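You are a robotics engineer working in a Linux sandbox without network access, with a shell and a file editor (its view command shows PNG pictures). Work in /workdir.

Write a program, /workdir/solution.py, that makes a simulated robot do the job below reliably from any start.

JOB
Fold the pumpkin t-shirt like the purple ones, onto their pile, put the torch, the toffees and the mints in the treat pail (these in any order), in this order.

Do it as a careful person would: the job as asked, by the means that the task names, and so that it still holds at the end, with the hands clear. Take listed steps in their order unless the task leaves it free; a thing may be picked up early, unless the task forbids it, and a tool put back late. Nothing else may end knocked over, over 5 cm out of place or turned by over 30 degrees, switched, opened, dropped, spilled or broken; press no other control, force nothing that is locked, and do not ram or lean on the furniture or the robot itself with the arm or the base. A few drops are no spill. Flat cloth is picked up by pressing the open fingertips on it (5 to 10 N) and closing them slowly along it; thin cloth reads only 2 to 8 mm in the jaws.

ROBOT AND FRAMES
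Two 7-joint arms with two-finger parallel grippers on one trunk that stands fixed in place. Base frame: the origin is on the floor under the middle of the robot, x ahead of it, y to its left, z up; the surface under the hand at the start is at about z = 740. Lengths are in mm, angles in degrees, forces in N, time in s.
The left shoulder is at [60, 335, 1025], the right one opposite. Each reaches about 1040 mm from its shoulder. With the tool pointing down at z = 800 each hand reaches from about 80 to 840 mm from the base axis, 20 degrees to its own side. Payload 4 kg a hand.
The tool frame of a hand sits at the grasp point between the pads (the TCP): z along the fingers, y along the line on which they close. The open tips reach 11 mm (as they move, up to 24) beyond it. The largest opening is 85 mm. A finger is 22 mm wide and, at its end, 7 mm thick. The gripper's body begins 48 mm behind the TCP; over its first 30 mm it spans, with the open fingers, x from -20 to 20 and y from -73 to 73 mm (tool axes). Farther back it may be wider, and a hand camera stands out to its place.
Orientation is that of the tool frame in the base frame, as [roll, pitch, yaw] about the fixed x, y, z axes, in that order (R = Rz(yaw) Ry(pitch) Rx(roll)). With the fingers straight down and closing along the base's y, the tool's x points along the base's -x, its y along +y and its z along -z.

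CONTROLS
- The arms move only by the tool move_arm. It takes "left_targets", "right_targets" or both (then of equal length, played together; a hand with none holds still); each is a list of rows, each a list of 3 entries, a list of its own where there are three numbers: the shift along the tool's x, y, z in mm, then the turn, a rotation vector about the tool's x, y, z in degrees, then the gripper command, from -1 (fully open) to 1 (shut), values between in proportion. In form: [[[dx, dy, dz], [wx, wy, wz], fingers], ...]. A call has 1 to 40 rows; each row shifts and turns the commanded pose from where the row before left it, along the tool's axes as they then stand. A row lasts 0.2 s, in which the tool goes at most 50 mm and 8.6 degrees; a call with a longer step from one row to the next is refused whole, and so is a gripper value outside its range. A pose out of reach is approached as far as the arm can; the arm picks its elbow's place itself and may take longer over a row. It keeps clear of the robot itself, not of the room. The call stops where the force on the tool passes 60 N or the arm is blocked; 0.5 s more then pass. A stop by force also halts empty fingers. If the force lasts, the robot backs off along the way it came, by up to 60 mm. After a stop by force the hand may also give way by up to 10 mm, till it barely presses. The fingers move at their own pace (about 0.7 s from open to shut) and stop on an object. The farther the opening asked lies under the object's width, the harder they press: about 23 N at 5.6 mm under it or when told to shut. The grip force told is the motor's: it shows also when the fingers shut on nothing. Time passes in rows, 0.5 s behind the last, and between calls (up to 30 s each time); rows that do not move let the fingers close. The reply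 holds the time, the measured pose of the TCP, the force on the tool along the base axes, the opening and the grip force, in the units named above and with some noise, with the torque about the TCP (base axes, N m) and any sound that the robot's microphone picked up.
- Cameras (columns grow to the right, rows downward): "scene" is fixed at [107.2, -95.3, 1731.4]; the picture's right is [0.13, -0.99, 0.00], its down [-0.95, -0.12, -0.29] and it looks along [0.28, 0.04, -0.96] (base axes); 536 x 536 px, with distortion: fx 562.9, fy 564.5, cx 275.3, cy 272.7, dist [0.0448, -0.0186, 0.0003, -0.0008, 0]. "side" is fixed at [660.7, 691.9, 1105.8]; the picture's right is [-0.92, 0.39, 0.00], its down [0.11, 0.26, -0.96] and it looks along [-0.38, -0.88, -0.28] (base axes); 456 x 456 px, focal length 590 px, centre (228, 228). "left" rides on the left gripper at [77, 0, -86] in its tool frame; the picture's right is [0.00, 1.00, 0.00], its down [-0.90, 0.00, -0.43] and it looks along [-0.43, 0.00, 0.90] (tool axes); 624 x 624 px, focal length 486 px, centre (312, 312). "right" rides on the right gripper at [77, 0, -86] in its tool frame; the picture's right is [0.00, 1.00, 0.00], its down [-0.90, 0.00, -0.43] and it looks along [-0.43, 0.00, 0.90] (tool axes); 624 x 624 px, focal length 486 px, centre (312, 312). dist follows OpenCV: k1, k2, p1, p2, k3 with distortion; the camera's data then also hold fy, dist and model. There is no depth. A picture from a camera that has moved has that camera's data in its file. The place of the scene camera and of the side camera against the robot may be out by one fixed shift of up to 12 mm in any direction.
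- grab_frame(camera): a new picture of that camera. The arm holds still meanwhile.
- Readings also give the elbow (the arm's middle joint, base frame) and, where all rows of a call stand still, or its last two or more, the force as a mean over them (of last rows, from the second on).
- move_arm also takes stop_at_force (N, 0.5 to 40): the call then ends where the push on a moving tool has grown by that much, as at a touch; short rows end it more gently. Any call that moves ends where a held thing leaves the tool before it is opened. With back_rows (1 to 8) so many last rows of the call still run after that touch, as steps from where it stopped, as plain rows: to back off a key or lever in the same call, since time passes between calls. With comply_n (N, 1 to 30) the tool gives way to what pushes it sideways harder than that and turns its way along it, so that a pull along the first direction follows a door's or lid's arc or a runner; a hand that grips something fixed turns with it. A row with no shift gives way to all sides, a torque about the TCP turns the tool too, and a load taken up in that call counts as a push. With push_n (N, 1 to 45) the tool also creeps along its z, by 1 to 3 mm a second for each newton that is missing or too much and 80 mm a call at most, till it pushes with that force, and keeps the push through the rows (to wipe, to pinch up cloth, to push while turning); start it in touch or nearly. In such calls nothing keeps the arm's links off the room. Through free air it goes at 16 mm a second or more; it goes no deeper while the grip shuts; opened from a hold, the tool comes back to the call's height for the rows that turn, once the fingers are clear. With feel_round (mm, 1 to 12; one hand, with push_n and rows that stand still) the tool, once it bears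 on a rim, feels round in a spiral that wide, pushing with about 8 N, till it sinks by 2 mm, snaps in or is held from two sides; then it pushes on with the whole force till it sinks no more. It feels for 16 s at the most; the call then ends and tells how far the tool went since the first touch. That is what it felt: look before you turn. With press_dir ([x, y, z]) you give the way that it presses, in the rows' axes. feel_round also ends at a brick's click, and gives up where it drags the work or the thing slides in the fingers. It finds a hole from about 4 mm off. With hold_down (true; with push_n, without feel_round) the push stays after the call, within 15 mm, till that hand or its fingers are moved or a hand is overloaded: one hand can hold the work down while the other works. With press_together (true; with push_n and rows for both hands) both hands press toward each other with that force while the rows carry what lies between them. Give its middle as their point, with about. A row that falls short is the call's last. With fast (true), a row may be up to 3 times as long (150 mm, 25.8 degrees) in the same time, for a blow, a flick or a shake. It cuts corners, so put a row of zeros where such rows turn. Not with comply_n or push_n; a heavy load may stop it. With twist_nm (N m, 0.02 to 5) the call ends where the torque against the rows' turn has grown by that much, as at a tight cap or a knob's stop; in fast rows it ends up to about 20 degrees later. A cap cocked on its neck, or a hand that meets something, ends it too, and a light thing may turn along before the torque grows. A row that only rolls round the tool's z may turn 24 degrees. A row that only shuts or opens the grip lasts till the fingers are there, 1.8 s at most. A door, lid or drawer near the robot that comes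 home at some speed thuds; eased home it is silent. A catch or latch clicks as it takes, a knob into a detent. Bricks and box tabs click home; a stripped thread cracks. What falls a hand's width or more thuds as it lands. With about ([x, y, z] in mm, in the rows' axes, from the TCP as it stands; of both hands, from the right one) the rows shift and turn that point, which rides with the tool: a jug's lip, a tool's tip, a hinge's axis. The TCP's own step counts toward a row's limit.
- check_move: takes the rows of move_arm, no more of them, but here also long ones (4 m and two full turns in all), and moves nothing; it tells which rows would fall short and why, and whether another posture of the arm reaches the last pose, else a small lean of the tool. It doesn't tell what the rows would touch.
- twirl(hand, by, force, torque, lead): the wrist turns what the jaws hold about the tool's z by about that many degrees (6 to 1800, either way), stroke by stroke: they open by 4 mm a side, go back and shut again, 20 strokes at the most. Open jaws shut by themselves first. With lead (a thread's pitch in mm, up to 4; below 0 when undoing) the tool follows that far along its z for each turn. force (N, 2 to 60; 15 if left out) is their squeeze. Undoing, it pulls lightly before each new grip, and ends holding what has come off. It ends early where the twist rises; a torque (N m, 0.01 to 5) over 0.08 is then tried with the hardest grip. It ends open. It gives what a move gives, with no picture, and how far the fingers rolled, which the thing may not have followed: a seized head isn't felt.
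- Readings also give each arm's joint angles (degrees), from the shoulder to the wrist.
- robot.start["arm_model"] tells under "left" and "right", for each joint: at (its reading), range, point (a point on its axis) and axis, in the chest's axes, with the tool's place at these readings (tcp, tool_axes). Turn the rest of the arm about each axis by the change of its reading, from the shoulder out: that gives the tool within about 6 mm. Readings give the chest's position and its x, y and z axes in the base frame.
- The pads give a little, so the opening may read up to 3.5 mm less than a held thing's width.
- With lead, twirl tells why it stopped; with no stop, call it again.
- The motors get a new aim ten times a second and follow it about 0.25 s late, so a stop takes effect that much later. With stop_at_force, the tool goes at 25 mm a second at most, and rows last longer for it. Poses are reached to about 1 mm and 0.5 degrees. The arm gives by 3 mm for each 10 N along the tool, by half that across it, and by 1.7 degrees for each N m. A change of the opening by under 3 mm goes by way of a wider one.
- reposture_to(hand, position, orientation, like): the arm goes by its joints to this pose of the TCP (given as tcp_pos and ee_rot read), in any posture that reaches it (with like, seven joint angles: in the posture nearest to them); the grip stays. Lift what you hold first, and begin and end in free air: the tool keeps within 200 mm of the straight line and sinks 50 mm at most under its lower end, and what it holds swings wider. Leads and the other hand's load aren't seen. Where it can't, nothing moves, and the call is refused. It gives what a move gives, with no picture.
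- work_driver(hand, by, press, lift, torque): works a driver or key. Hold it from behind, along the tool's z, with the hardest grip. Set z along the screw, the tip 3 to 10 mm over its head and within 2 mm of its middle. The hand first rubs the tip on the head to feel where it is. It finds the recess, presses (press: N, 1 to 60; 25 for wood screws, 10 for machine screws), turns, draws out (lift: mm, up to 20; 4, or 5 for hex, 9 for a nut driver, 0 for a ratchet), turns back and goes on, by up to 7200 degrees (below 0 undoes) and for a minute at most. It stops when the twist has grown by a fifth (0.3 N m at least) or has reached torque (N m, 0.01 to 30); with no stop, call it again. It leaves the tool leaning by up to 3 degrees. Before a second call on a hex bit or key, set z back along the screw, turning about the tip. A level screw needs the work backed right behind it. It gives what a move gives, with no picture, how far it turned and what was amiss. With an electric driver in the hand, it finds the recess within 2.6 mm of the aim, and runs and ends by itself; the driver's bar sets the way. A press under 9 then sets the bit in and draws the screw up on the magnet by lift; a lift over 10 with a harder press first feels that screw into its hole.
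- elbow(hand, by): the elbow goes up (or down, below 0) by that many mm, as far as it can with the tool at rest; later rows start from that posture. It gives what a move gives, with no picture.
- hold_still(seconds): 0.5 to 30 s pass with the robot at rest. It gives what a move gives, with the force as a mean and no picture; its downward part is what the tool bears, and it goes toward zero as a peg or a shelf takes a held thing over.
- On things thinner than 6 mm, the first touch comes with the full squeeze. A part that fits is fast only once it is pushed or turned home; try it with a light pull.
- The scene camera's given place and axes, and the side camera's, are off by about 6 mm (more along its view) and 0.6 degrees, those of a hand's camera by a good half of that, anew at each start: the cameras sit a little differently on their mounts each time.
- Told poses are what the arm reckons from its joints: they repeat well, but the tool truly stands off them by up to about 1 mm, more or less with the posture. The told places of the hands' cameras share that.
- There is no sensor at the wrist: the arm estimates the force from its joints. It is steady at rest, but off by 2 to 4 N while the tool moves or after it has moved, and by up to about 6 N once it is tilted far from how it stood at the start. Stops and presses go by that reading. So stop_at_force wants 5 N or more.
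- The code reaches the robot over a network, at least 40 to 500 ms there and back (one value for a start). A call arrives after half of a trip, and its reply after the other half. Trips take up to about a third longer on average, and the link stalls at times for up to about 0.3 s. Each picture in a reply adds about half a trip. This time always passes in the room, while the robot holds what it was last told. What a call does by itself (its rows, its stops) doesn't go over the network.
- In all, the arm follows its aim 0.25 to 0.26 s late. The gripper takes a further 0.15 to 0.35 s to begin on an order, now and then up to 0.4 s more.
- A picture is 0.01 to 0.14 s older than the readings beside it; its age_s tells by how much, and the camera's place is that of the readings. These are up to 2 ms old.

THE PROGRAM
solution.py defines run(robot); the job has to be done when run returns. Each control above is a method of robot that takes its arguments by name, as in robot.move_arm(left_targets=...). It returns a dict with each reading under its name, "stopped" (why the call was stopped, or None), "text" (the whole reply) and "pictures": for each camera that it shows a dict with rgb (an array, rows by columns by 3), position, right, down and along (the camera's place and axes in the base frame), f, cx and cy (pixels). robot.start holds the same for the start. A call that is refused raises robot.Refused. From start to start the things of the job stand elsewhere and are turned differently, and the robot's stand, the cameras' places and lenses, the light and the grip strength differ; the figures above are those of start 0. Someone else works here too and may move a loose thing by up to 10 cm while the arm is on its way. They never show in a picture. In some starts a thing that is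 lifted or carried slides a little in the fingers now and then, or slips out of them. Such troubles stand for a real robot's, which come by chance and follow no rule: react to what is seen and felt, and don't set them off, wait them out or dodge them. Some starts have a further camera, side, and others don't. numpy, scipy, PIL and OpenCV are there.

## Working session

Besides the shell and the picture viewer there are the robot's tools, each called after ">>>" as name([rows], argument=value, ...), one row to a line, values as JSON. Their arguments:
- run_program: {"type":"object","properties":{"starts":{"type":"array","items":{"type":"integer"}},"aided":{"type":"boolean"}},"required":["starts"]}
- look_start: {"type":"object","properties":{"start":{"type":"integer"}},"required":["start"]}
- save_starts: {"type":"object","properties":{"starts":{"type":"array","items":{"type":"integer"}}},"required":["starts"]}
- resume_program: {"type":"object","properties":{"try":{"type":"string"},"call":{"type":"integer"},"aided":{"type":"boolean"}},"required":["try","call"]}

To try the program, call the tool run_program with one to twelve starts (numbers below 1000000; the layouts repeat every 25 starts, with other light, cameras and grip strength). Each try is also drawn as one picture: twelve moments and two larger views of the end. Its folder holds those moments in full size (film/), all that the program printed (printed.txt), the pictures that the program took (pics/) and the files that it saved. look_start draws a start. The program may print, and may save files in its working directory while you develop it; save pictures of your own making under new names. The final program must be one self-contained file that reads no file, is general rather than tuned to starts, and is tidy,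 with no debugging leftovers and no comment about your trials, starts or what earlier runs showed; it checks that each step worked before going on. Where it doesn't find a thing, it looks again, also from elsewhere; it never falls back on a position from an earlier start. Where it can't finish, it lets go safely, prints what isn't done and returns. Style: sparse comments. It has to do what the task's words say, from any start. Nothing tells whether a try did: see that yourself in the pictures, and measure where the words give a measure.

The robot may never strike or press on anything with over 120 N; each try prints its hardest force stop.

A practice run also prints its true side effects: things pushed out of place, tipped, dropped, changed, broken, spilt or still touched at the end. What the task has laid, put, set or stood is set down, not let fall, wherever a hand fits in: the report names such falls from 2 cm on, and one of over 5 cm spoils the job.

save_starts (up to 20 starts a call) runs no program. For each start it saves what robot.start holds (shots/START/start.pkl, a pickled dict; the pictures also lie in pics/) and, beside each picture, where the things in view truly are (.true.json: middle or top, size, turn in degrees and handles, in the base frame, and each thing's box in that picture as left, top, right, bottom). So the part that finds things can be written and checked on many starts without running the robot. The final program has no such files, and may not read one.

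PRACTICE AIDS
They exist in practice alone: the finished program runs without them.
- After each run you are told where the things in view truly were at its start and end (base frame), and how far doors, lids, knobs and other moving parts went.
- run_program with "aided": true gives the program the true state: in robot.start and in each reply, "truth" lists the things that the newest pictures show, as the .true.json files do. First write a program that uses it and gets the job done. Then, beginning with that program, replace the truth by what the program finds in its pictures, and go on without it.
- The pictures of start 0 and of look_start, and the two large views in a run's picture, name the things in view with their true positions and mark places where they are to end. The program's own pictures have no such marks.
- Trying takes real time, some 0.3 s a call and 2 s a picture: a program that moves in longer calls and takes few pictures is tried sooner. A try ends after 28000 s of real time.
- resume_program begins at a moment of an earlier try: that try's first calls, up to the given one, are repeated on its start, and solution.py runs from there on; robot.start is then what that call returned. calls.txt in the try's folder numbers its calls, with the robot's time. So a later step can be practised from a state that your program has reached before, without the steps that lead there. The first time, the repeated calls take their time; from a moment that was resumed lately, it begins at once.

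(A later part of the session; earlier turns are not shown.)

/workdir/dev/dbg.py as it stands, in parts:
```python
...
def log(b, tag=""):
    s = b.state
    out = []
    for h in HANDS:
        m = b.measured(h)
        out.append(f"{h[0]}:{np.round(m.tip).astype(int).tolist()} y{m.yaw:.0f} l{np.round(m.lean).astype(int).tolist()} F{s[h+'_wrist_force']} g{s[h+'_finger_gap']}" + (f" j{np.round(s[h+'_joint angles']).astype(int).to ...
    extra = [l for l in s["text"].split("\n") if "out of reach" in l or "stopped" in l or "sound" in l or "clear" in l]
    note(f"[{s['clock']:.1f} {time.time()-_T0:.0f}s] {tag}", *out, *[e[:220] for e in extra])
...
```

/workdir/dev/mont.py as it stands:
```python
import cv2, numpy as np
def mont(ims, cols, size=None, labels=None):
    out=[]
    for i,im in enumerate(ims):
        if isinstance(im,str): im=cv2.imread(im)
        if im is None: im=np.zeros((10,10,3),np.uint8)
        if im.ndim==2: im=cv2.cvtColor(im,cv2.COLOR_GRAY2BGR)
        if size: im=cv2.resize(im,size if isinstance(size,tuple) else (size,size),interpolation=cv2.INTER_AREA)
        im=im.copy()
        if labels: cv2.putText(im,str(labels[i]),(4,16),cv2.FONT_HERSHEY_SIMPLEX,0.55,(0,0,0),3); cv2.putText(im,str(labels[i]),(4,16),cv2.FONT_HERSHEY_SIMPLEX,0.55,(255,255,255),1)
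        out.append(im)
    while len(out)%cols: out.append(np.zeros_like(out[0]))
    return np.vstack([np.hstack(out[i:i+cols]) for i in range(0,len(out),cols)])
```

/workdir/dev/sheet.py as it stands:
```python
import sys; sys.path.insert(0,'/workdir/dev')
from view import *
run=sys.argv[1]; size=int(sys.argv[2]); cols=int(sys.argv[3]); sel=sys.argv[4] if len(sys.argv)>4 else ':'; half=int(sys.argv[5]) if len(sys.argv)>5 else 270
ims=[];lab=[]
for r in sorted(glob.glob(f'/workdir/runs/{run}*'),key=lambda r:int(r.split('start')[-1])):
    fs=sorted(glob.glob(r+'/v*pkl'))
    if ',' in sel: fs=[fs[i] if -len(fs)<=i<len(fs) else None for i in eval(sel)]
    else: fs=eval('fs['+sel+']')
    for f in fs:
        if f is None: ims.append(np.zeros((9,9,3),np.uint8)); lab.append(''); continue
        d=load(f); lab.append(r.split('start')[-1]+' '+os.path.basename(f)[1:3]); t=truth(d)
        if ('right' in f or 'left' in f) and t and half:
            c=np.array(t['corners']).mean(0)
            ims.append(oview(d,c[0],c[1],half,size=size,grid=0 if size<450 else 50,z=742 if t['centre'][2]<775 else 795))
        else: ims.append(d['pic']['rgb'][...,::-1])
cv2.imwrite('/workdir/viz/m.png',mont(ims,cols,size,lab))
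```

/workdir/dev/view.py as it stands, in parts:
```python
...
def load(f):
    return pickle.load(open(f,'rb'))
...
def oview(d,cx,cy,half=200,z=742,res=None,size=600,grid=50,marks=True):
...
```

>>> run_program(starts=[220,245,270,295,320,345,370,395,420,445,470,495], aided=true)

```text
start 220: the program ran to its end; ended at 102 s after 36 calls; force stops 0; side effects: none; picture: runs/012_start220/film.png
truly, at the start (base frame, mm): pumpkin t-shirt middle [486.0, -110.0, 775.0], its own corners (two of the hem, then the upper outer ends) [[442.0, -121.0, 743.0], [483.0, -122.0, 741.0], [541.0, -176.0, 741.0], [454.0, -11.0, 741.0]], the middle of its top edge [538.0, -89.0, 746.0], 20% lying open; torch middle [511.0, 321.0, 782.0], turned 6.0 degrees; treat pail top [700.0, 324.0, 744.0], turned -126.0 degrees; toffees middle [376.0, 207.0, 755.0], turned -98.0 degrees; mints middle [481.0, 400.0, 752.0], turned 78.0 degrees; treat pail middle [700.0, 324.0, 790.0], turned -126.0 degrees
truly, at the end (base frame, mm): pumpkin t-shirt middle [490.0, -101.0, 749.0], its own corners (two of the hem, then the upper outer ends) [[708.0, -54.0, 768.0], [682.0, -252.0, 742.0], [366.0, -154.0, 761.0], [400.0, -168.0, 776.0]], the middle of its top edge [295.0, -90.0, 742.0], 53% lying open; torch middle [511.0, 321.0, 782.0], turned 6.0 degrees; treat pail top [700.0, 324.0, 744.0], turned -126.0 degrees; toffees middle [375.0, 209.0, 755.0], turned -97.0 degrees; mints middle [481.0, 400.0, 752.0], turned 78.0 degrees; treat pail middle [700.0, 324.0, 790.0], turned -126.0 degrees

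start 245: the program ran to its end; ended at 111 s after 36 calls; force stops 0; side effects: none; picture: runs/012_start245/film.png
truly, at the start (base frame, mm): pumpkin t-shirt middle [486.0, -110.0, 775.0], its own corners (two of the hem, then the upper outer ends) [[442.0, -121.0, 743.0], [483.0, -122.0, 741.0], [541.0, -176.0, 741.0], [454.0, -11.0, 741.0]], the middle of its top edge [538.0, -89.0, 746.0], 20% lying open; torch middle [511.0, 321.0, 782.0], turned 6.0 degrees; treat pail top [700.0, 324.0, 744.0], turned -126.0 degrees; toffees middle [376.0, 207.0, 755.0], turned -98.0 degrees; mints middle [481.0, 400.0, 752.0], turned 78.0 degrees; treat pail middle [700.0, 324.0, 790.0], turned -126.0 degrees
truly, at the end (base frame, mm): pumpkin t-shirt middle [594.0, -103.0, 758.0], its own corners (two of the hem, then the upper outer ends) [[694.0, 76.0, 742.0], [691.0, -234.0, 749.0], [598.0, -152.0, 745.0], [592.0, -75.0, 773.0]], the middle of its top edge [642.0, -169.0, 778.0], 36% lying open; torch middle [511.0, 321.0, 782.0], turned 6.0 degrees; treat pail top [700.0, 324.0, 744.0], turned -126.0 degrees; toffees middle [376.0, 207.0, 755.0], turned -98.0 degrees; mints middle [481.0, 400.0, 752.0], turned 78.0 degrees; treat pail middle [700.0, 324.0, 790.0], turned -126.0 degrees

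start 270: the program ran to its end; ended at 112 s after 36 calls; force stops 0; side effects: none; picture: runs/012_start270/film.png
truly, at the start (base frame, mm): pumpkin t-shirt middle [486.0, -110.0, 775.0], its own corners (two of the hem, then the upper outer ends) [[442.0, -121.0, 743.0], [483.0, -123.0, 741.0], [541.0, -176.0, 741.0], [454.0, -11.0, 741.0]], the middle of its top edge [537.0, -89.0, 746.0], 20% lying open; torch middle [511.0, 321.0, 782.0], turned 6.0 degrees; treat pail top [701.0, 324.0, 744.0], turned -126.0 degrees; toffees middle [376.0, 207.0, 755.0], turned -98.0 degrees; mints middle [481.0, 400.0, 752.0], turned 78.0 degrees; treat pail middle [701.0, 324.0, 790.0], turned -126.0 degrees
truly, at the end (base frame, mm): pumpkin t-shirt middle [592.0, -48.0, 751.0], its own corners (two of the hem, then the upper outer ends) [[706.0, 73.0, 752.0], [666.0, -237.0, 742.0], [611.0, -146.0, 754.0], [548.0, 19.0, 764.0]], the middle of its top edge [637.0, 11.0, 750.0], 41% lying open; torch middle [511.0, 321.0, 782.0], turned 6.0 degrees; treat pail top [701.0, 324.0, 744.0], turned -126.0 degrees; toffees middle [376.0, 207.0, 755.0], turned -98.0 degrees; mints middle [481.0, 400.0, 752.0], turned 78.0 degrees; treat pail middle [701.0, 324.0, 790.0], turned -126.0 degrees

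start 295: the program crashed; ended at 94 s after 30 calls; force stops 0; side effects: none; picture: runs/012_start295/film.png
truly, at the start (base frame, mm): pumpkin t-shirt middle [486.0, -110.0, 775.0], its own corners (two of the hem, then the upper outer ends) [[442.0, -121.0, 743.0], [483.0, -123.0, 741.0], [541.0, -176.0, 741.0], [454.0, -11.0, 741.0]], the middle of its top edge [537.0, -89.0, 746.0], 20% lying open; torch middle [511.0, 321.0, 782.0], turned 6.0 degrees; treat pail top [701.0, 324.0, 744.0], turned -126.0 degrees; toffees middle [376.0, 207.0, 755.0], turned -98.0 degrees; mints middle [481.0, 400.0, 752.0], turned 78.0 degrees; treat pail middle [701.0, 324.0, 790.0], turned -126.0 degrees
truly, at the end (base frame, mm): pumpkin t-shirt middle [501.0, -82.0, 750.0], its own corners (two of the hem, then the upper outer ends) [[716.0, -37.0, 762.0], [716.0, -104.0, 751.0], [387.0, -162.0, 745.0], [388.0, -126.0, 772.0]], the middle of its top edge [310.0, -67.0, 742.0], 39% lying open; torch middle [511.0, 321.0, 782.0], turned 6.0 degrees; treat pail top [701.0, 324.0, 744.0], turned -126.0 degrees; toffees middle [376.0, 207.0, 755.0], turned -98.0 degrees; mints middle [481.0, 400.0, 752.0], turned 78.0 degrees; treat pail middle [701.0, 324.0, 790.0], turned -126.0 degrees
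Traceback (most recent call last):
  File "solution.py", line 474, in run
    fold_half(b, f, o)
    ~~~~~~~~~^^^^^^^^^
  File "solution.py", line 400, in fold_half
    spots = {h: furthest(o[abs(o[:, 1] - SIDE[h] * grip) < 3], 180) + vec(inset, 0) for h in HANDS}
                ~~~~~~~~^^^^^^^^^^^^^^^^^^^^^^^^^^^^^^^^^^^^^^^^^^^
  File "solution.py", line 356, in furthest
    return points[np.argmax(points @ unit(angle))]
                  ~~~~~~~~~^^^^^^^^^^^^^^^^^^^^^^
ValueError: attempt to get argmax of an empty sequence

start 320: the program ran to its end; ended at 99 s after 36 calls; force stops 0; side effects: none; picture: runs/012_start320/film.png
truly, at the start (base frame, mm): pumpkin t-shirt middle [486.0, -110.0, 775.0], its own corners (two of the hem, then the upper outer ends) [[442.0, -121.0, 743.0], [483.0, -122.0, 741.0], [541.0, -176.0, 741.0], [454.0, -11.0, 741.0]], the middle of its top edge [538.0, -89.0, 746.0], 20% lying open; torch middle [511.0, 321.0, 782.0], turned 6.0 degrees; treat pail top [700.0, 324.0, 744.0], turned -126.0 degrees; toffees middle [376.0, 207.0, 755.0], turned -98.0 degrees; mints middle [481.0, 400.0, 752.0], turned 78.0 degrees; treat pail middle [700.0, 324.0, 790.0], turned -126.0 degrees
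truly, at the end (base frame, mm): pumpkin t-shirt middle [630.0, -69.0, 754.0], its own corners (two of the hem, then the upper outer ends) [[701.0, 68.0, 755.0], [696.0, -74.0, 749.0], [576.0, -216.0, 761.0], [674.0, 5.0, 745.0]], the middle of its top edge [740.0, -73.0, 742.0], 37% lying open; torch middle [511.0, 321.0, 782.0], turned 6.0 degrees; treat pail top [700.0, 324.0, 744.0], turned -126.0 degrees; toffees middle [376.0, 207.0, 755.0], turned -98.0 degrees; mints middle [481.0, 400.0, 752.0], turned 78.0 degrees; treat pail middle [700.0, 324.0, 790.0], turned -126.0 degrees

start 345: the program ran to its end; ended at 102 s after 36 calls; force stops 0; side effects: none; picture: runs/012_start345/film.png
truly, at the start (base frame, mm): pumpkin t-shirt middle [486.0, -110.0, 775.0], its own corners (two of the hem, then the upper outer ends) [[442.0, -121.0, 743.0], [483.0, -122.0, 741.0], [541.0, -176.0, 741.0], [454.0, -11.0, 741.0]], the middle of its top edge [538.0, -89.0, 746.0], 20% lying open; torch middle [511.0, 321.0, 782.0], turned 6.0 degrees; treat pail top [700.0, 324.0, 744.0], turned -126.0 degrees; toffees middle [376.0, 207.0, 755.0], turned -98.0 degrees; mints middle [481.0, 400.0, 752.0], turned 78.0 degrees; treat pail middle [700.0, 324.0, 790.0], turned -126.0 degrees
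truly, at the end (base frame, mm): pumpkin t-shirt middle [508.0, -107.0, 750.0], its own corners (two of the hem, then the upper outer ends) [[716.0, -26.0, 751.0], [724.0, -206.0, 742.0], [409.0, -191.0, 743.0], [398.0, -64.0, 762.0]], the middle of its top edge [398.0, -161.0, 750.0], 57% lying open; torch middle [511.0, 321.0, 782.0], turned 6.0 degrees; treat pail top [700.0, 324.0, 744.0], turned -126.0 degrees; toffees middle [376.0, 207.0, 755.0], turned -98.0 degrees; mints middle [481.0, 400.0, 752.0], turned 78.0 degrees; treat pail middle [700.0, 324.0, 790.0], turned -126.0 degrees

start 370: the program ran to its end; ended at 104 s after 36 calls; force stops 0; side effects: none; picture: runs/012_start370/film.png
truly, at the start (base frame, mm): pumpkin t-shirt middle [486.0, -110.0, 775.0], its own corners (two of the hem, then the upper outer ends) [[442.0, -121.0, 743.0], [483.0, -123.0, 741.0], [541.0, -176.0, 741.0], [454.0, -11.0, 741.0]], the middle of its top edge [537.0, -89.0, 746.0], 20% lying open; torch middle [511.0, 321.0, 782.0], turned 6.0 degrees; treat pail top [701.0, 324.0, 744.0], turned -126.0 degrees; toffees middle [376.0, 207.0, 755.0], turned -98.0 degrees; mints middle [481.0, 400.0, 752.0], turned 78.0 degrees; treat pail middle [701.0, 324.0, 790.0], turned -126.0 degrees
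truly, at the end (base frame, mm): pumpkin t-shirt middle [609.0, -26.0, 754.0], its own corners (two of the hem, then the upper outer ends) [[684.0, 103.0, 742.0], [687.0, -75.0, 765.0], [660.0, -142.0, 772.0], [575.0, 5.0, 759.0]], the middle of its top edge [668.0, -14.0, 767.0], 31% lying open; torch middle [511.0, 321.0, 782.0], turned 6.0 degrees; treat pail top [701.0, 324.0, 744.0], turned -126.0 degrees; toffees middle [376.0, 207.0, 755.0], turned -98.0 degrees; mints middle [481.0, 400.0, 752.0], turned 78.0 degrees; treat pail middle [701.0, 324.0, 790.0], turned -126.0 degrees

start 395: the program ran to its end; ended at 114 s after 36 calls; force stops 0; side effects: none; picture: runs/012_start395/film.png
truly, at the start (base frame, mm): pumpkin t-shirt middle [486.0, -110.0, 775.0], its own corners (two of the hem, then the upper outer ends) [[442.0, -121.0, 743.0], [483.0, -123.0, 741.0], [541.0, -176.0, 741.0], [454.0, -11.0, 741.0]], the middle of its top edge [537.0, -89.0, 746.0], 20% lying open; torch middle [511.0, 321.0, 782.0], turned 6.0 degrees; treat pail top [701.0, 324.0, 744.0], turned -126.0 degrees; toffees middle [376.0, 207.0, 755.0], turned -98.0 degrees; mints middle [481.0, 400.0, 752.0], turned 78.0 degrees; treat pail middle [701.0, 324.0, 790.0], turned -126.0 degrees
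truly, at the end (base frame, mm): pumpkin t-shirt middle [550.0, -90.0, 753.0], its own corners (two of the hem, then the upper outer ends) [[719.0, -38.0, 762.0], [731.0, -65.0, 762.0], [460.0, -105.0, 760.0], [642.0, -164.0, 753.0]], the middle of its top edge [416.0, -189.0, 742.0], 37% lying open; torch middle [511.0, 321.0, 782.0], turned 6.0 degrees; treat pail top [701.0, 324.0, 744.0], turned -126.0 degrees; toffees middle [391.0, 247.0, 755.0], turned -76.0 degrees; mints middle [481.0, 400.0, 752.0], turned 78.0 degrees; treat pail middle [701.0, 324.0, 790.0], turned -126.0 degrees

start 420: the program ran to its end; ended at 111 s after 36 calls; force stops 0; side effects: none; picture: runs/012_start420/film.png
truly, at the start (base frame, mm): pumpkin t-shirt middle [486.0, -110.0, 775.0], its own corners (two of the hem, then the upper outer ends) [[442.0, -121.0, 743.0], [483.0, -122.0, 741.0], [541.0, -176.0, 741.0], [454.0, -11.0, 741.0]], the middle of its top edge [538.0, -89.0, 746.0], 20% lying open; torch middle [511.0, 321.0, 782.0], turned 6.0 degrees; treat pail top [700.0, 324.0, 744.0], turned -126.0 degrees; toffees middle [376.0, 207.0, 755.0], turned -98.0 degrees; mints middle [481.0, 400.0, 752.0], turned 78.0 degrees
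truly, at the end (base frame, mm): pumpkin t-shirt middle [663.0, -44.0, 751.0], its own corners (two of the hem, then the upper outer ends) [[715.0, 97.0, 742.0], [713.0, -100.0, 751.0], [704.0, -126.0, 757.0], [621.0, 82.0, 761.0]], the middle of its top edge [773.0, -59.0, 749.0], 36% lying open; torch middle [511.0, 321.0, 782.0], turned 6.0 degrees; treat pail top [700.0, 324.0, 744.0], turned -126.0 degrees; toffees middle [421.0, 247.0, 755.0], turned 48.0 degrees; mints middle [481.0, 400.0, 752.0], turned 78.0 degrees; treat pail middle [700.0, 324.0, 790.0], turned -126.0 degrees

start 445: the program ran to its end; ended at 104 s after 36 calls; force stops 0; side effects: none; picture: runs/012_start445/film.png
truly, at the start (base frame, mm): pumpkin t-shirt middle [486.0, -110.0, 775.0], its own corners (two of the hem, then the upper outer ends) [[442.0, -121.0, 743.0], [483.0, -123.0, 741.0], [541.0, -176.0, 741.0], [454.0, -11.0, 741.0]], the middle of its top edge [537.0, -89.0, 746.0], 20% lying open; torch middle [511.0, 321.0, 782.0], turned 6.0 degrees; treat pail top [701.0, 324.0, 744.0], turned -126.0 degrees; toffees middle [376.0, 207.0, 755.0], turned -98.0 degrees; mints middle [481.0, 400.0, 752.0], turned 78.0 degrees; treat pail middle [701.0, 324.0, 790.0], turned -126.0 degrees
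truly, at the end (base frame, mm): pumpkin t-shirt middle [657.0, -64.0, 755.0], its own corners (two of the hem, then the upper outer ends) [[706.0, 35.0, 746.0], [682.0, -208.0, 742.0], [724.0, -45.0, 755.0], [624.0, -13.0, 747.0]], the middle of its top edge [695.0, -55.0, 755.0], 30% lying open; torch middle [511.0, 321.0, 782.0], turned 6.0 degrees; treat pail top [701.0, 324.0, 744.0], turned -126.0 degrees; toffees middle [557.0, 207.0, 764.0], turned -166.0 degrees; mints middle [481.0, 400.0, 752.0], turned 78.0 degrees; treat pail middle [701.0, 324.0, 790.0], turned -126.0 degrees

start 470: the program ran to its end; ended at 109 s after 36 calls; force stops 0; side effects: none; picture: runs/012_start470/film.png
truly, at the start (base frame, mm): pumpkin t-shirt middle [486.0, -110.0, 775.0], its own corners (two of the hem, then the upper outer ends) [[442.0, -121.0, 743.0], [483.0, -123.0, 741.0], [541.0, -176.0, 741.0], [454.0, -11.0, 741.0]], the middle of its top edge [537.0, -89.0, 746.0], 20% lying open; torch middle [511.0, 321.0, 782.0], turned 6.0 degrees; treat pail top [701.0, 324.0, 744.0], turned -126.0 degrees; toffees middle [376.0, 207.0, 755.0], turned -98.0 degrees; mints middle [481.0, 400.0, 752.0], turned 78.0 degrees; treat pail middle [701.0, 324.0, 790.0], turned -126.0 degrees
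truly, at the end (base frame, mm): pumpkin t-shirt middle [627.0, -68.0, 756.0], its own corners (two of the hem, then the upper outer ends) [[706.0, -38.0, 755.0], [701.0, -79.0, 755.0], [581.0, -117.0, 757.0], [660.0, -23.0, 749.0]], the middle of its top edge [730.0, -76.0, 748.0], 24% lying open; torch middle [511.0, 321.0, 782.0], turned 6.0 degrees; treat pail top [701.0, 324.0, 744.0], turned -126.0 degrees; toffees middle [374.0, 213.0, 755.0], turned -98.0 degrees; mints middle [481.0, 400.0, 752.0], turned 78.0 degrees; treat pail middle [701.0, 324.0, 790.0], turned -126.0 degrees

start 495: the program crashed; ended at 108 s after 30 calls; force stops 0; side effects: none; picture: runs/012_start495/film.png
truly, at the start (base frame, mm): pumpkin t-shirt middle [486.0, -110.0, 775.0], its own corners (two of the hem, then the upper outer ends) [[442.0, -121.0, 743.0], [483.0, -122.0, 741.0], [541.0, -176.0, 741.0], [454.0, -11.0, 741.0]], the middle of its top edge [538.0, -89.0, 746.0], 20% lying open; torch middle [511.0, 321.0, 782.0], turned 6.0 degrees; treat pail top [700.0, 324.0, 744.0], turned -126.0 degrees; toffees middle [376.0, 207.0, 755.0], turned -98.0 degrees; mints middle [481.0, 400.0, 752.0], turned 78.0 degrees; treat pail middle [700.0, 324.0, 790.0], turned -126.0 degrees
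truly, at the end (base frame, mm): pumpkin t-shirt middle [499.0, -72.0, 755.0], its own corners (two of the hem, then the upper outer ends) [[700.0, -10.0, 760.0], [697.0, -74.0, 755.0], [381.0, -117.0, 771.0], [415.0, -114.0, 783.0]], the middle of its top edge [409.0, -79.0, 746.0], 33% lying open; torch middle [511.0, 321.0, 782.0], turned 6.0 degrees; treat pail top [700.0, 324.0, 744.0], turned -126.0 degrees; toffees middle [376.0, 207.0, 755.0], turned -98.0 degrees; mints middle [481.0, 400.0, 752.0], turned 78.0 degrees; treat pail middle [700.0, 324.0, 790.0], turned -126.0 degrees
Traceback (most recent call last):
  File "solution.py", line 474, in run
    fold_half(b, f, o)
    ~~~~~~~~~^^^^^^^^^
  File "solution.py", line 400, in fold_half
    spots = {h: furthest(o[abs(o[:, 1] - SIDE[h] * grip) < 3], 180) + vec(inset, 0) for h in HANDS}
                ~~~~~~~~^^^^^^^^^^^^^^^^^^^^^^^^^^^^^^^^^^^^^^^^^^^
  File "solution.py", line 356, in furthest
    return points[np.argmax(points @ unit(angle))]
                  ~~~~~~~~~^^^^^^^^^^^^^^^^^^^^^^
ValueError: attempt to get argmax of an empty sequence
```

```bash
cd /workdir; python3 dev/sheet.py 012 300 6 "[0,1,4]" 260; cp viz/m.png viz/m1.png;  python3 dev/sheet.py 012 300 6 "[2,3,5]" 0; cp viz/m.png viz/m2.png; python3 dev/sheet.py 012 370 4 "[5,]" 260
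```

```text
(no output)
```

View /workdir/viz/m1.png

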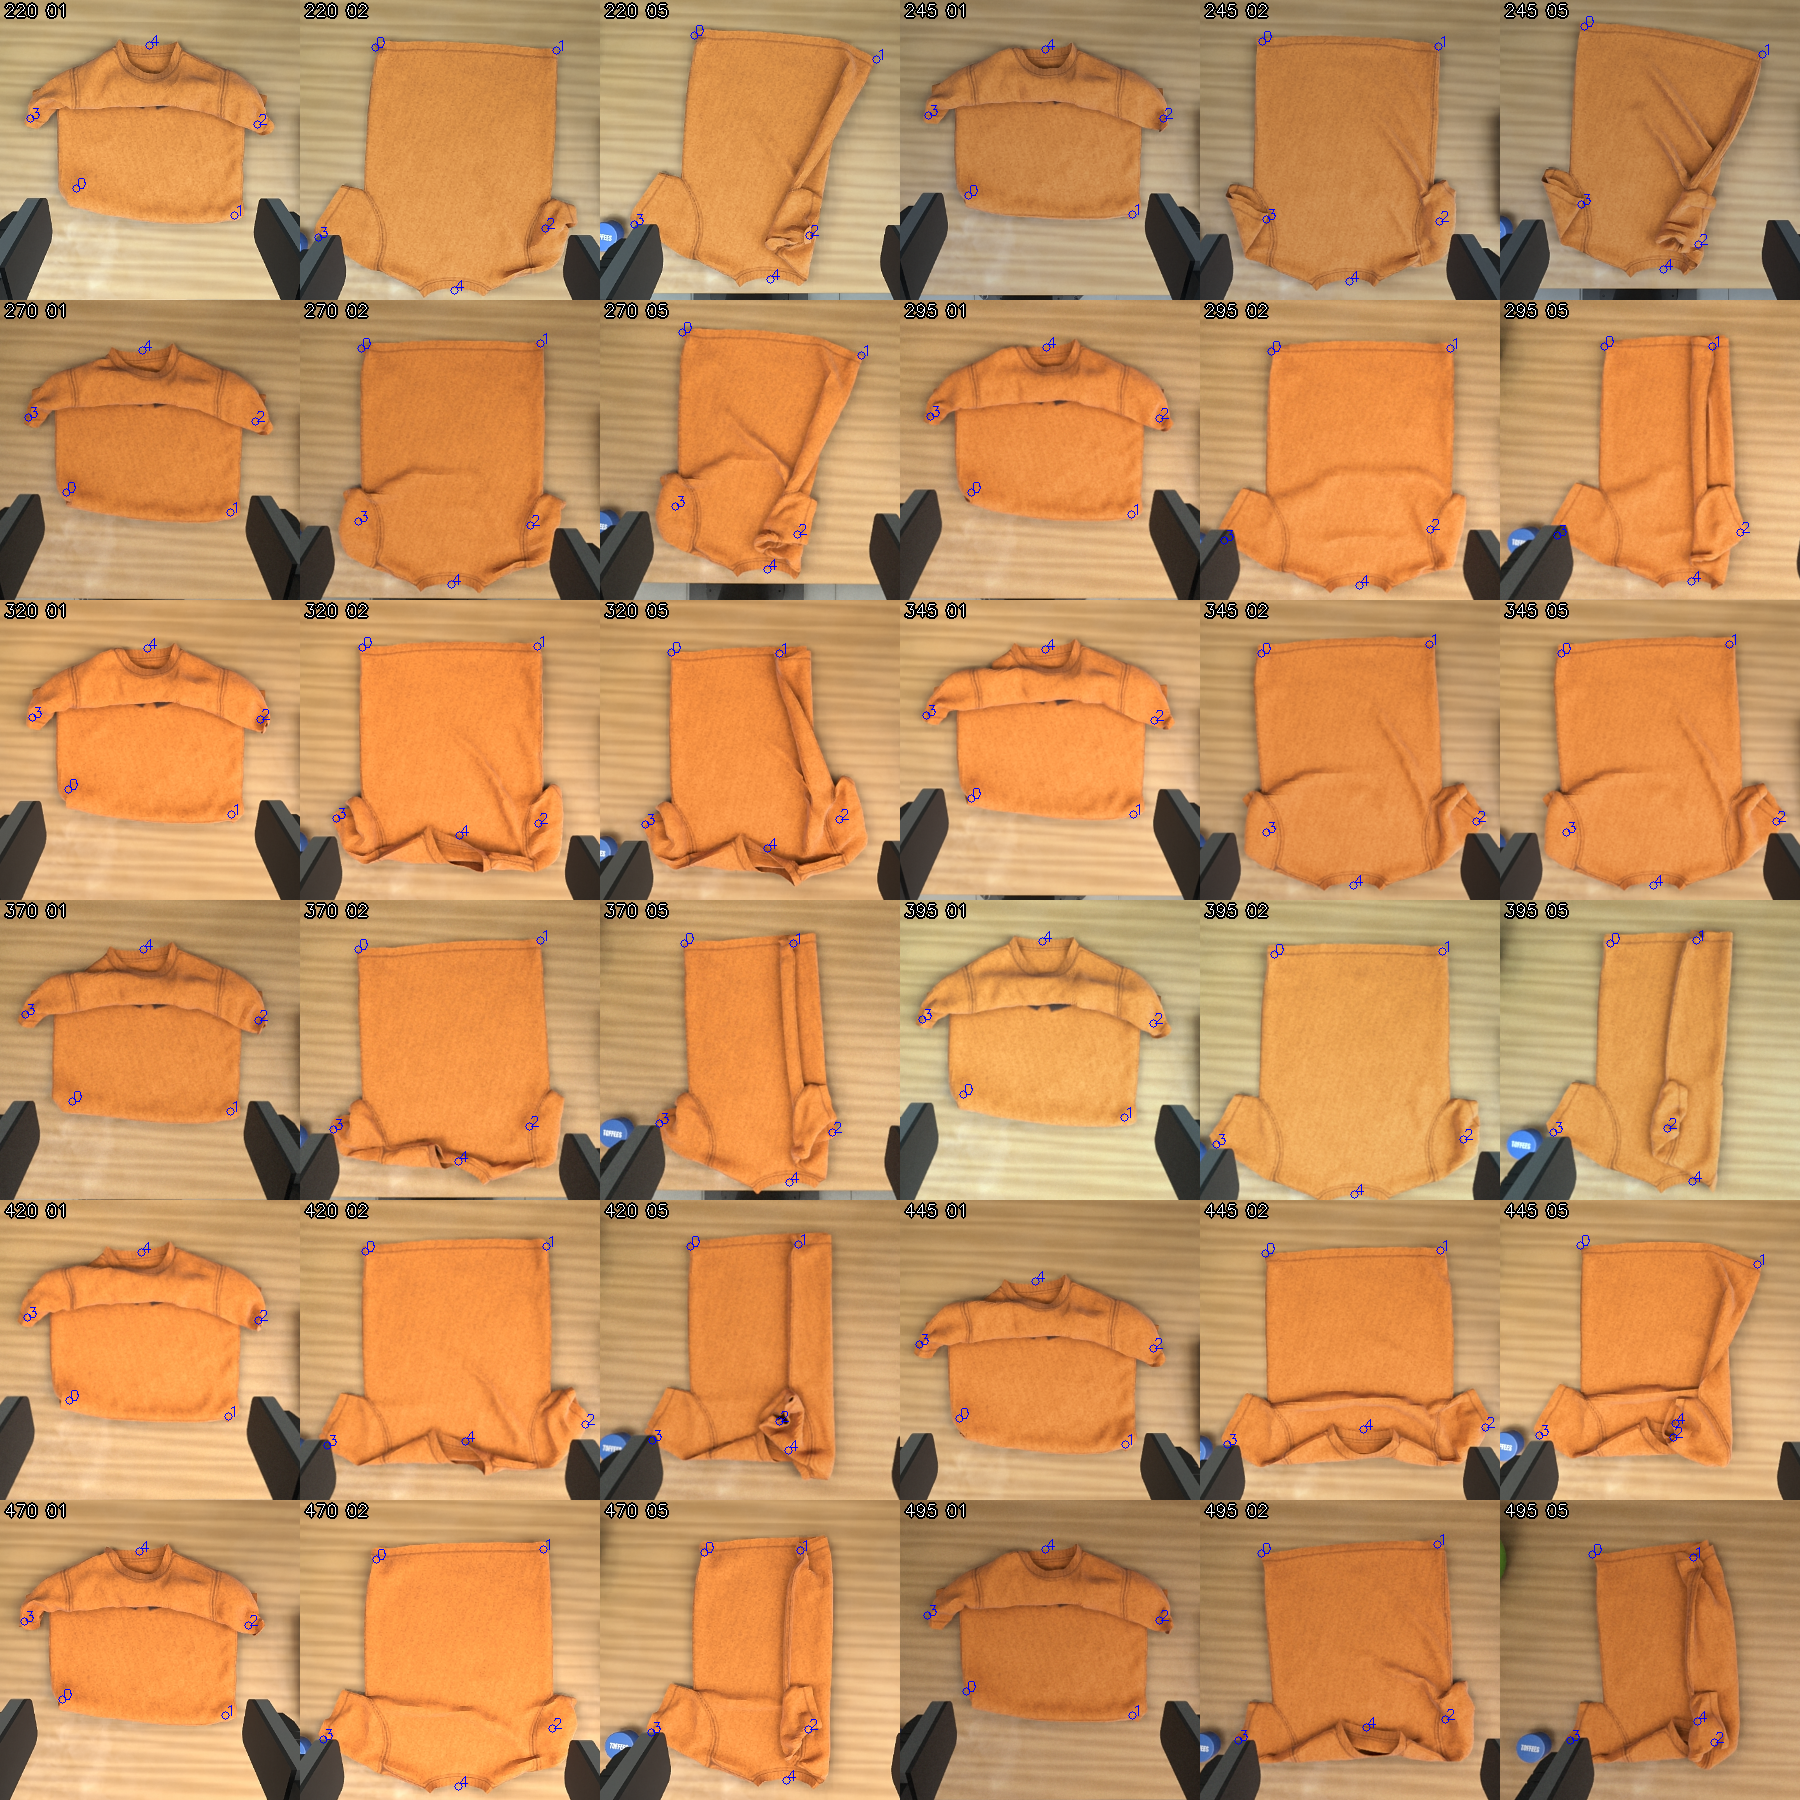

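View /workdir/viz/m.png

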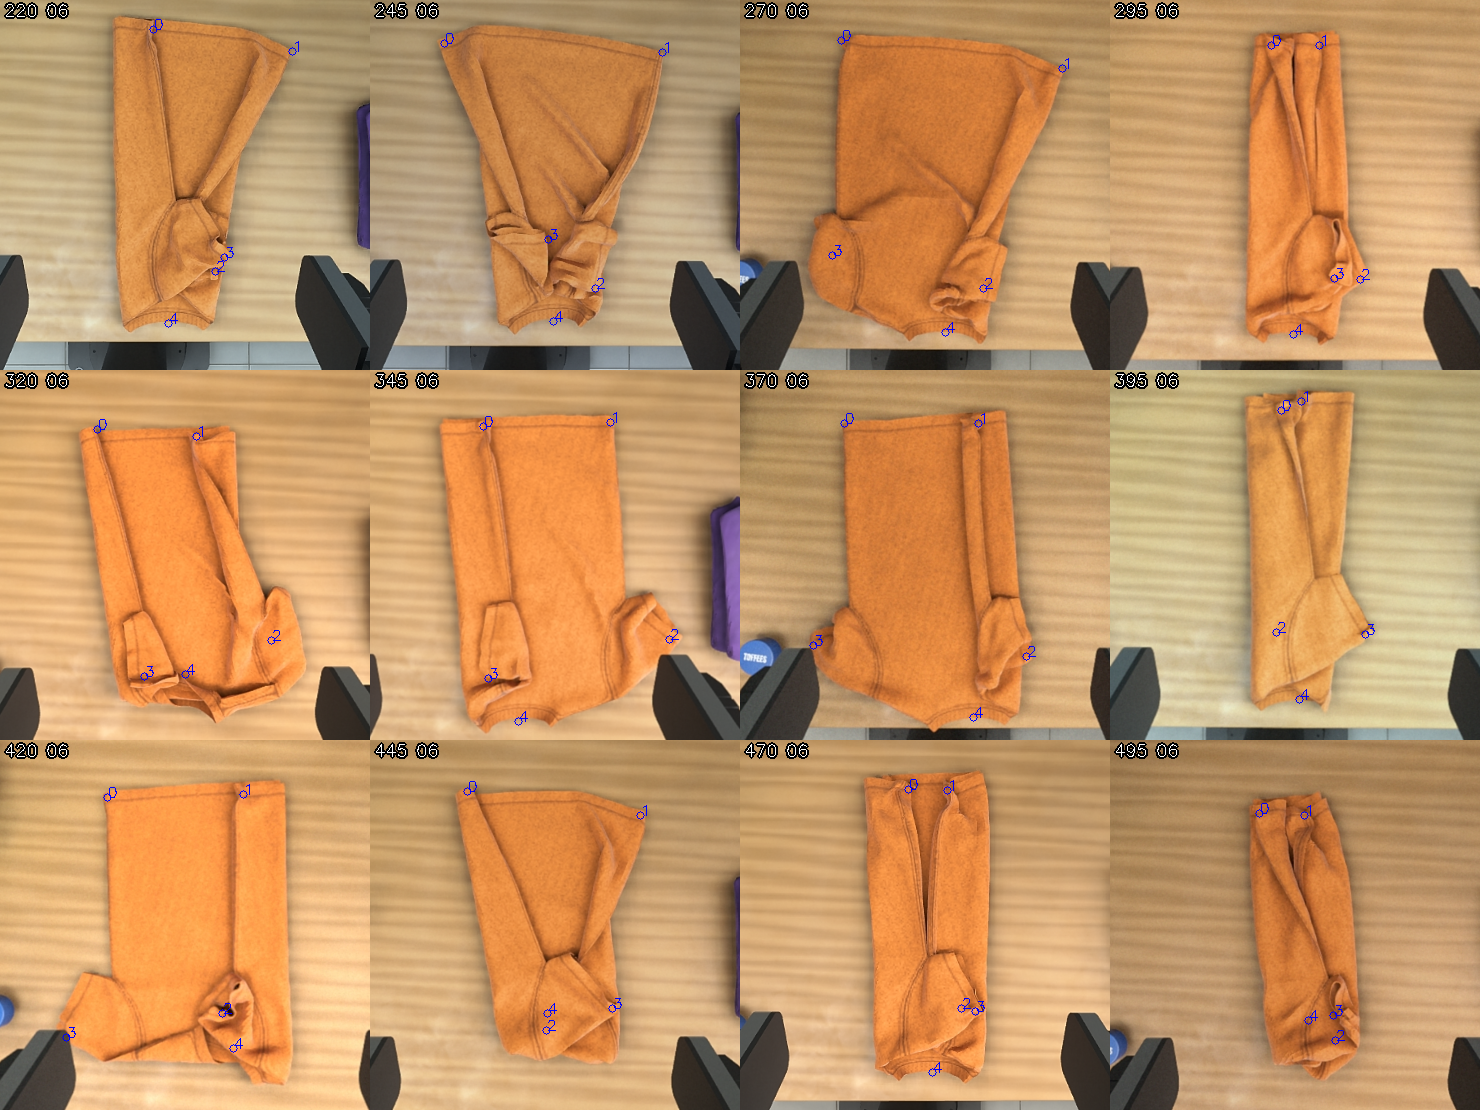

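```bash
cd /workdir; python3 - <<'E'
import glob,re
for r in sorted(glob.glob('runs/012*'),key=lambda r:int(r.split('start')[-1])):
    L=open(r+'/log.txt').read().split('\n')
    print(r.split('start')[-1],[l[:40] for l in L if l.startswith('flat')])
    for i,l in enumerate(L):
        if l.startswith('fold') or l.startswith('half'):
            sp=re.findall(r'\[([^\]]*)\]',l)
            out=[]
            for m in L[i+2:i+8]:
                if m.startswith('['):
                    g=re.findall(r'([lr]):\[(\d+), (-?\d+), (\d+)\].*?F\[[^,]*, [^,]*, ([^\]]*)\] g([\d.]+)',m)
                    if float(g[0][5])>20 : break
                    out.append(' '.join(f"{a}({x},{y},{z})F{f}g{gg}" for a,x,y,z,f,gg in g)+(' STOP' if 'stopped' in m else '')+(' REACH' if 'reach' in m else ''))
            print('  ',l[:7],[[round(float(v)) for v in s.split()] for s in sp],' | '.join([out[0],out[-1]]))
E
python3 - <<'E'
import sys; sys.path.insert(0,'/workdir/dev')
from view import *
ims=[];lab=[]
for s in (220,295,320,370,395,420,470,495):
    for f in sorted(glob.glob(f'/workdir/runs/012_start{s}/v0[34]*')):
        ims.append(load(f)['pic']['rgb'][224:624,112:512,::-1]); lab.append(str(s)+f[-12:-4])
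cv2.imwrite('/workdir/viz/m.png',mont(ims,4,360,lab))
E
```

```text
220 ['flat: width 329.1042781320175 top [-226.']Traceback (most recent call last):
  File "<stdin>", line 14, in <module>
ValueError: could not convert string to float: '417.55020978,'
```

View /workdir/viz/m.png

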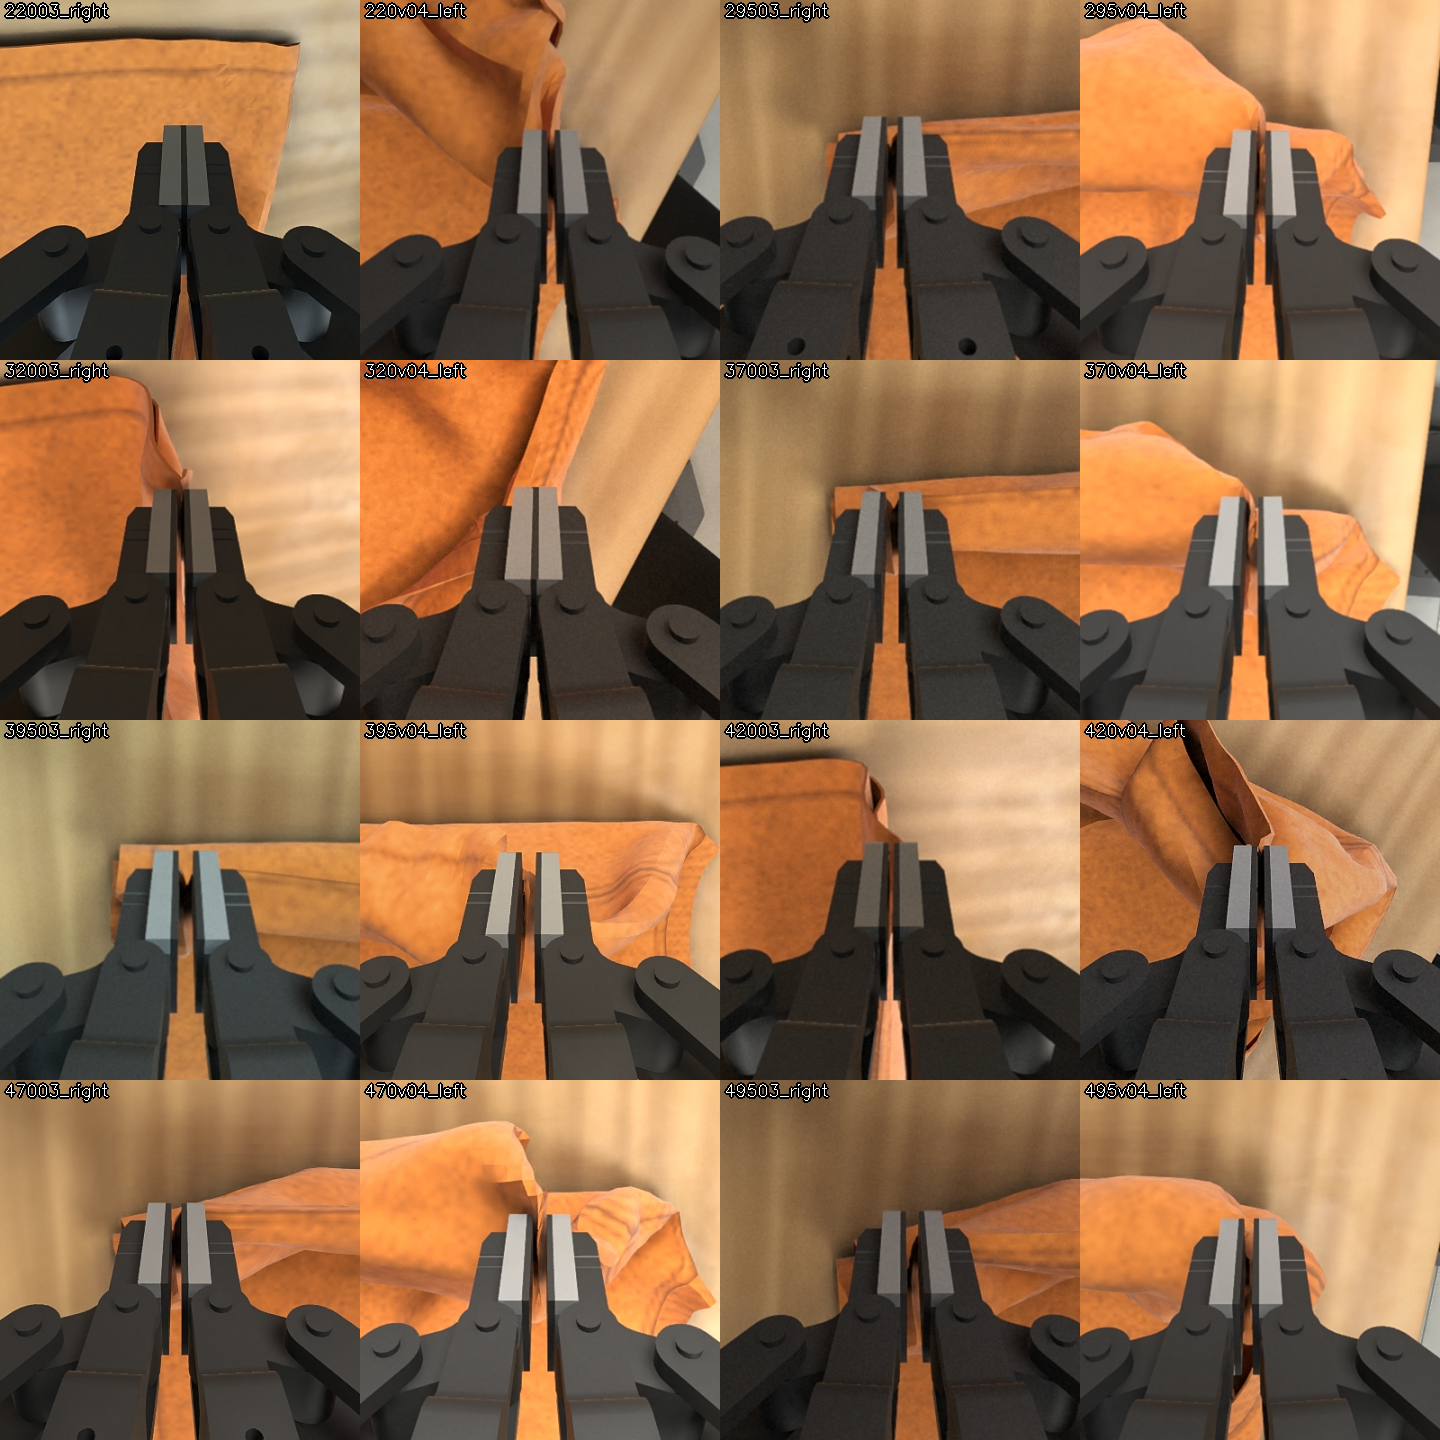

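```bash
cd /workdir; cat > dev/glog.py <<'E'
import glob,re,sys
for r in sorted(glob.glob(f'runs/{sys.argv[1]}*'),key=lambda r:int(r.split('start')[-1])):
    L=open(r+'/log.txt').read().split('\n')
    print(r.split('start')[-1],[l[:20] for l in L if l.startswith('flat')])
    for i,l in enumerate(L):
        if l.startswith('fold') or l.startswith('half'):
            sp=re.findall(r'\[([^\]]*)\]',l)
            out=[]
            for m in L[i+2:i+8]:
                if m.startswith('['):
                    g=re.findall(r'([lr]):\[(\d+), (-?\d+), (\d+)\].*?F\[[^,]*, [^,]*, ([^\]]*)\] g([\d.]+)',m)
                    if float(g[0][5])>20 : break
                    out.append(' '.join(f"{a}({x},{y},{z})F{f}g{gg}" for a,x,y,z,f,gg in g)+(' STOP' if 'stopped' in m else '')+(' REACH' if 'reach' in m else ''))
            if out: print('  ',l[:7],[[round(float(v)) for v in s.split(',')] for s in sp],' | '.join([out[0],out[-1]]))
E
python3 dev/glog.py 012; python3 - <<'E'
import sys; sys.path.insert(0,'/workdir/dev')
from view import *
ims=[];lab=[]
for s in (395,470,420):
    for f in sorted(glob.glob(f'/workdir/runs/012_start{s}/v0[256]*')):
        ims.append(oview(load(f),510,-68,260,size=500)); lab.append(str(s)+f[-13:-9])
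cv2.imwrite('/workdir/viz/m.png',mont(ims,3,500,lab))
E
```

```text
220 ['flat: width 329.1042']
   fold -1 [[418, -159], [81, -183]] l(361,-255,743)F2.8g2.0 r(698,-247,742)F3.1g0.0 | l(370,-82,758)F-2.7g2.0 r(703,-123,757)F-1.7g0.0
   fold 1  [[421, 148], [106, 246]] l(717,58,743)F3.6g2.0 r(407,172,742)F4.4g2.0 | l(711,-46,759)F0.8g2.0 r(390,-127,759)F2.1g2.0
   half {' [[199, 74], [63, -74]] l(490,-3,745)F3.2g0.0 r(349,-143,747)F8.0g2.0 | l(490,-4,756)F-1.2g0.0 r(357,-146,793)F-2.6g2.0 STOP
245 ['flat: width 314.3898']
   fold -1 [[413, -159], [71, -174]] l(371,-249,744)F5.1g2.8 r(712,-237,742)F4.9g0.0 | l(371,-86,757)F-1.9g2.8 r(712,-105,757)F-0.2g0.0
   fold 1  [[413, 144], [66, 173]] l(716,76,743)F3.4g0.0 r(369,111,743)F6.6g1.6 | l(713,-25,758)F-0.5g0.0 r(366,-49,757)F0.5g1.2
   half {' [[108, 73], [31, -74]] l(409,6,745)F4.6g0.0 r(332,-140,747)F13.0g2.8 | l(613,2,762)F-1.3g0.0 r(688,-146,761)F0.2g2.4
270 ['flat: width 317.5554']
   fold -1 [[403, -160], [67, -176]] l(354,-249,743)F5.8g2.7 r(688,-234,744)F6.5g0.0 | l(353,-91,759)F2.3g2.4 r(689,-109,758)F-1.1g0.0
   half {' [[24, 73], [88, -73]] l(311,-1,746)F9.6g2.4 r(376,-147,746)F10.5g5.6 | l(688,-2,762)F-0.9g2.4 r(623,-148,762)F1.7g1.5
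295 ['flat: width 324.7680']
   fold -1 [[402, -161], [53, -162]] l(350,-230,743)F3.9g2.7 r(697,-233,743)F2.4g3.1 | l(351,-99,758)F-1.1g2.4 r(699,-105,757)F-2.1g3.1
   fold 1  [[408, 153], [105, 240]] l(708,76,743)F2.2g2.4 r(406,169,742)F2.4g3.1 | l(706,-36,758)F-2.3g2.4 r(401,-118,758)F-0.5g3.1
320 ['flat: width 316.7695']
   fold -1 [[368, -160], [24, -189]] l(357,-245,743)F4.6g0.0 r(700,-218,743)F2.6g1.9 | l(356,-59,758)F2.1g0.0 r(700,-89,758)F-2.5g1.9
   fold 1  [[373, 153], [48, 184]] l(707,94,742)F2.9g0.0 r(382,129,742)F3.0g1.5 | l(706,-19,758)F0.8g0.0 r(380,-47,759)F-1.3g1.1
   half {' [[42, 74], [-9, -73]] l(377,17,747)F8.1g2.3 r(323,-127,747)F8.2g2.3 | l(680,16,763)F2.2g2.3 r(728,-130,762)F-0.3g1.9
345 ['flat: width 316.9317']
   fold 1  [[414, 154], [77, 186]] l(712,99,743)F3.5g2.3 r(374,119,743)F6.0g2.3 | l(716,-21,758)F2.0g2.0 r(381,-67,759)F5.3g2.3
   half {' [[55, 73], [19, -75]] l(356,2,745)F2.1g2.3 r(327,-149,746)F7.8g2.3 | l(438,6,864)F0.0g0.0 r(427,-147,887)F-0.2g2.3 STOP
370 ['flat: width 324.7899']
   fold -1 [[378, -161], [30, -159]] l(353,-240,744)F4.1g4.0 r(698,-215,744)F5.8g3.6 | l(341,-117,759)F2.2g3.6 r(687,-87,759)F2.3g3.6
   half {' [[-18, 73], [57, -73]] l(288,-15,747)F10.3g2.0 r(372,-154,747)F7.7g2.4 | l(721,19,762)F1.3g2.0 r(658,-132,762)F-0.7g2.4
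395 ['flat: width 330.5885']
   fold -1 [[417, -156], [109, -213]] l(398,-279,743)F3.7g4.4 r(706,-227,743)F2.3g4.0 | l(401,-46,758)F0.4g4.4 r(707,-109,758)F-0.8g4.0
   fold 1  [[424, 155], [102, 245]] l(718,79,743)F4.5g2.4 r(399,176,743)F3.5g2.8 | l(716,-38,758)F0.5g2.4 r(392,-120,758)F-0.8g2.8
   half {' [[300, 74], [103, -73]] l(593,4,745)F0.9g0.0 r(394,-139,747)F6.7g2.4 | l(442,6,763)F-0.7g0.0 r(636,-145,762)F-0.5g2.4
420 ['flat: width 329.0813']
   fold -1 [[375, -162], [73, -217]] l(430,-290,744)F3.5g1.9 r(728,-223,743)F4.3g1.7 | l(419,-50,758)F2.2g1.9 r(722,-92,758)F-1.5g1.2
   fold 1  [[378, 159], [62, 246]] l(719,96,742)F4.2g0.0 r(398,171,741)F2.5g0.0 | l(722,-28,756)F0.4g0.0 r(410,-129,758)F-1.8g0.0
   half {' [[18, 73], [8, -73]] l(363,-4,748)F10.3g3.6 r(359,-149,747)F11.0g6.7 | l(720,12,761)F-0.5g3.6 r(734,-135,762)F0.9g3.1
445 ['flat: width 326.9913']
   fold -1 [[353, -155], [50, -207]] l(423,-306,742)F3.1g1.2 r(719,-225,743)F0.8g0.0 | l(400,-80,758)F0.3g1.2 r(706,-103,758)F-2.5g0.0
   fold 1  [[357, 148], [69, 258]] l(692,86,742)F3.0g0.0 r(397,171,742)F5.3g1.9 | l(702,-22,758)F0.8g0.0 r(426,-159,758)F0.1g1.6
   half {' [[20, 73], [-6, -74]] l(366,-25,748)F7.6g2.5 r(356,-172,748)F8.3g2.5 | l(703,7,762)F-0.8g2.5 r(743,-137,762)F-0.9g2.5
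470 ['flat: width 332.9312']
   fold -1 [[403, -155], [78, -179]] l(382,-247,743)F3.4g4.0 r(705,-224,743)F3.9g2.7 | l(382,-82,758)F-0.2g4.0 r(705,-107,758)F1.4g2.7
   fold 1  [[406, 149], [99, 241]] l(710,76,743)F5.8g2.3 r(403,171,744)F5.8g2.1 | l(710,-28,758)F-0.9g2.3 r(401,-117,759)F0.6g2.1
   half {' [[22, 74], [67, -74]] l(329,3,746)F7.1g2.7 r(371,-142,745)F4.6g1.7 | l(713,2,762)F-0.5g2.7 r(667,-143,761)F-0.8g1.7
495 ['flat: width 317.1506']
   fold -1 [[343, -163], [12, -178]] l(376,-257,743)F2.7g2.8 r(705,-211,742)F3.9g3.7 | l(362,-96,758)F1.2g2.8 r(693,-81,757)F-2.0g3.7
   fold 1  [[349, 149], [60, 223]] l(684,95,743)F6.4g3.2 r(388,143,742)F5.8g3.9 | l(692,-8,756)F0.6g3.2 r(412,-110,758)F1.6g3.9
```

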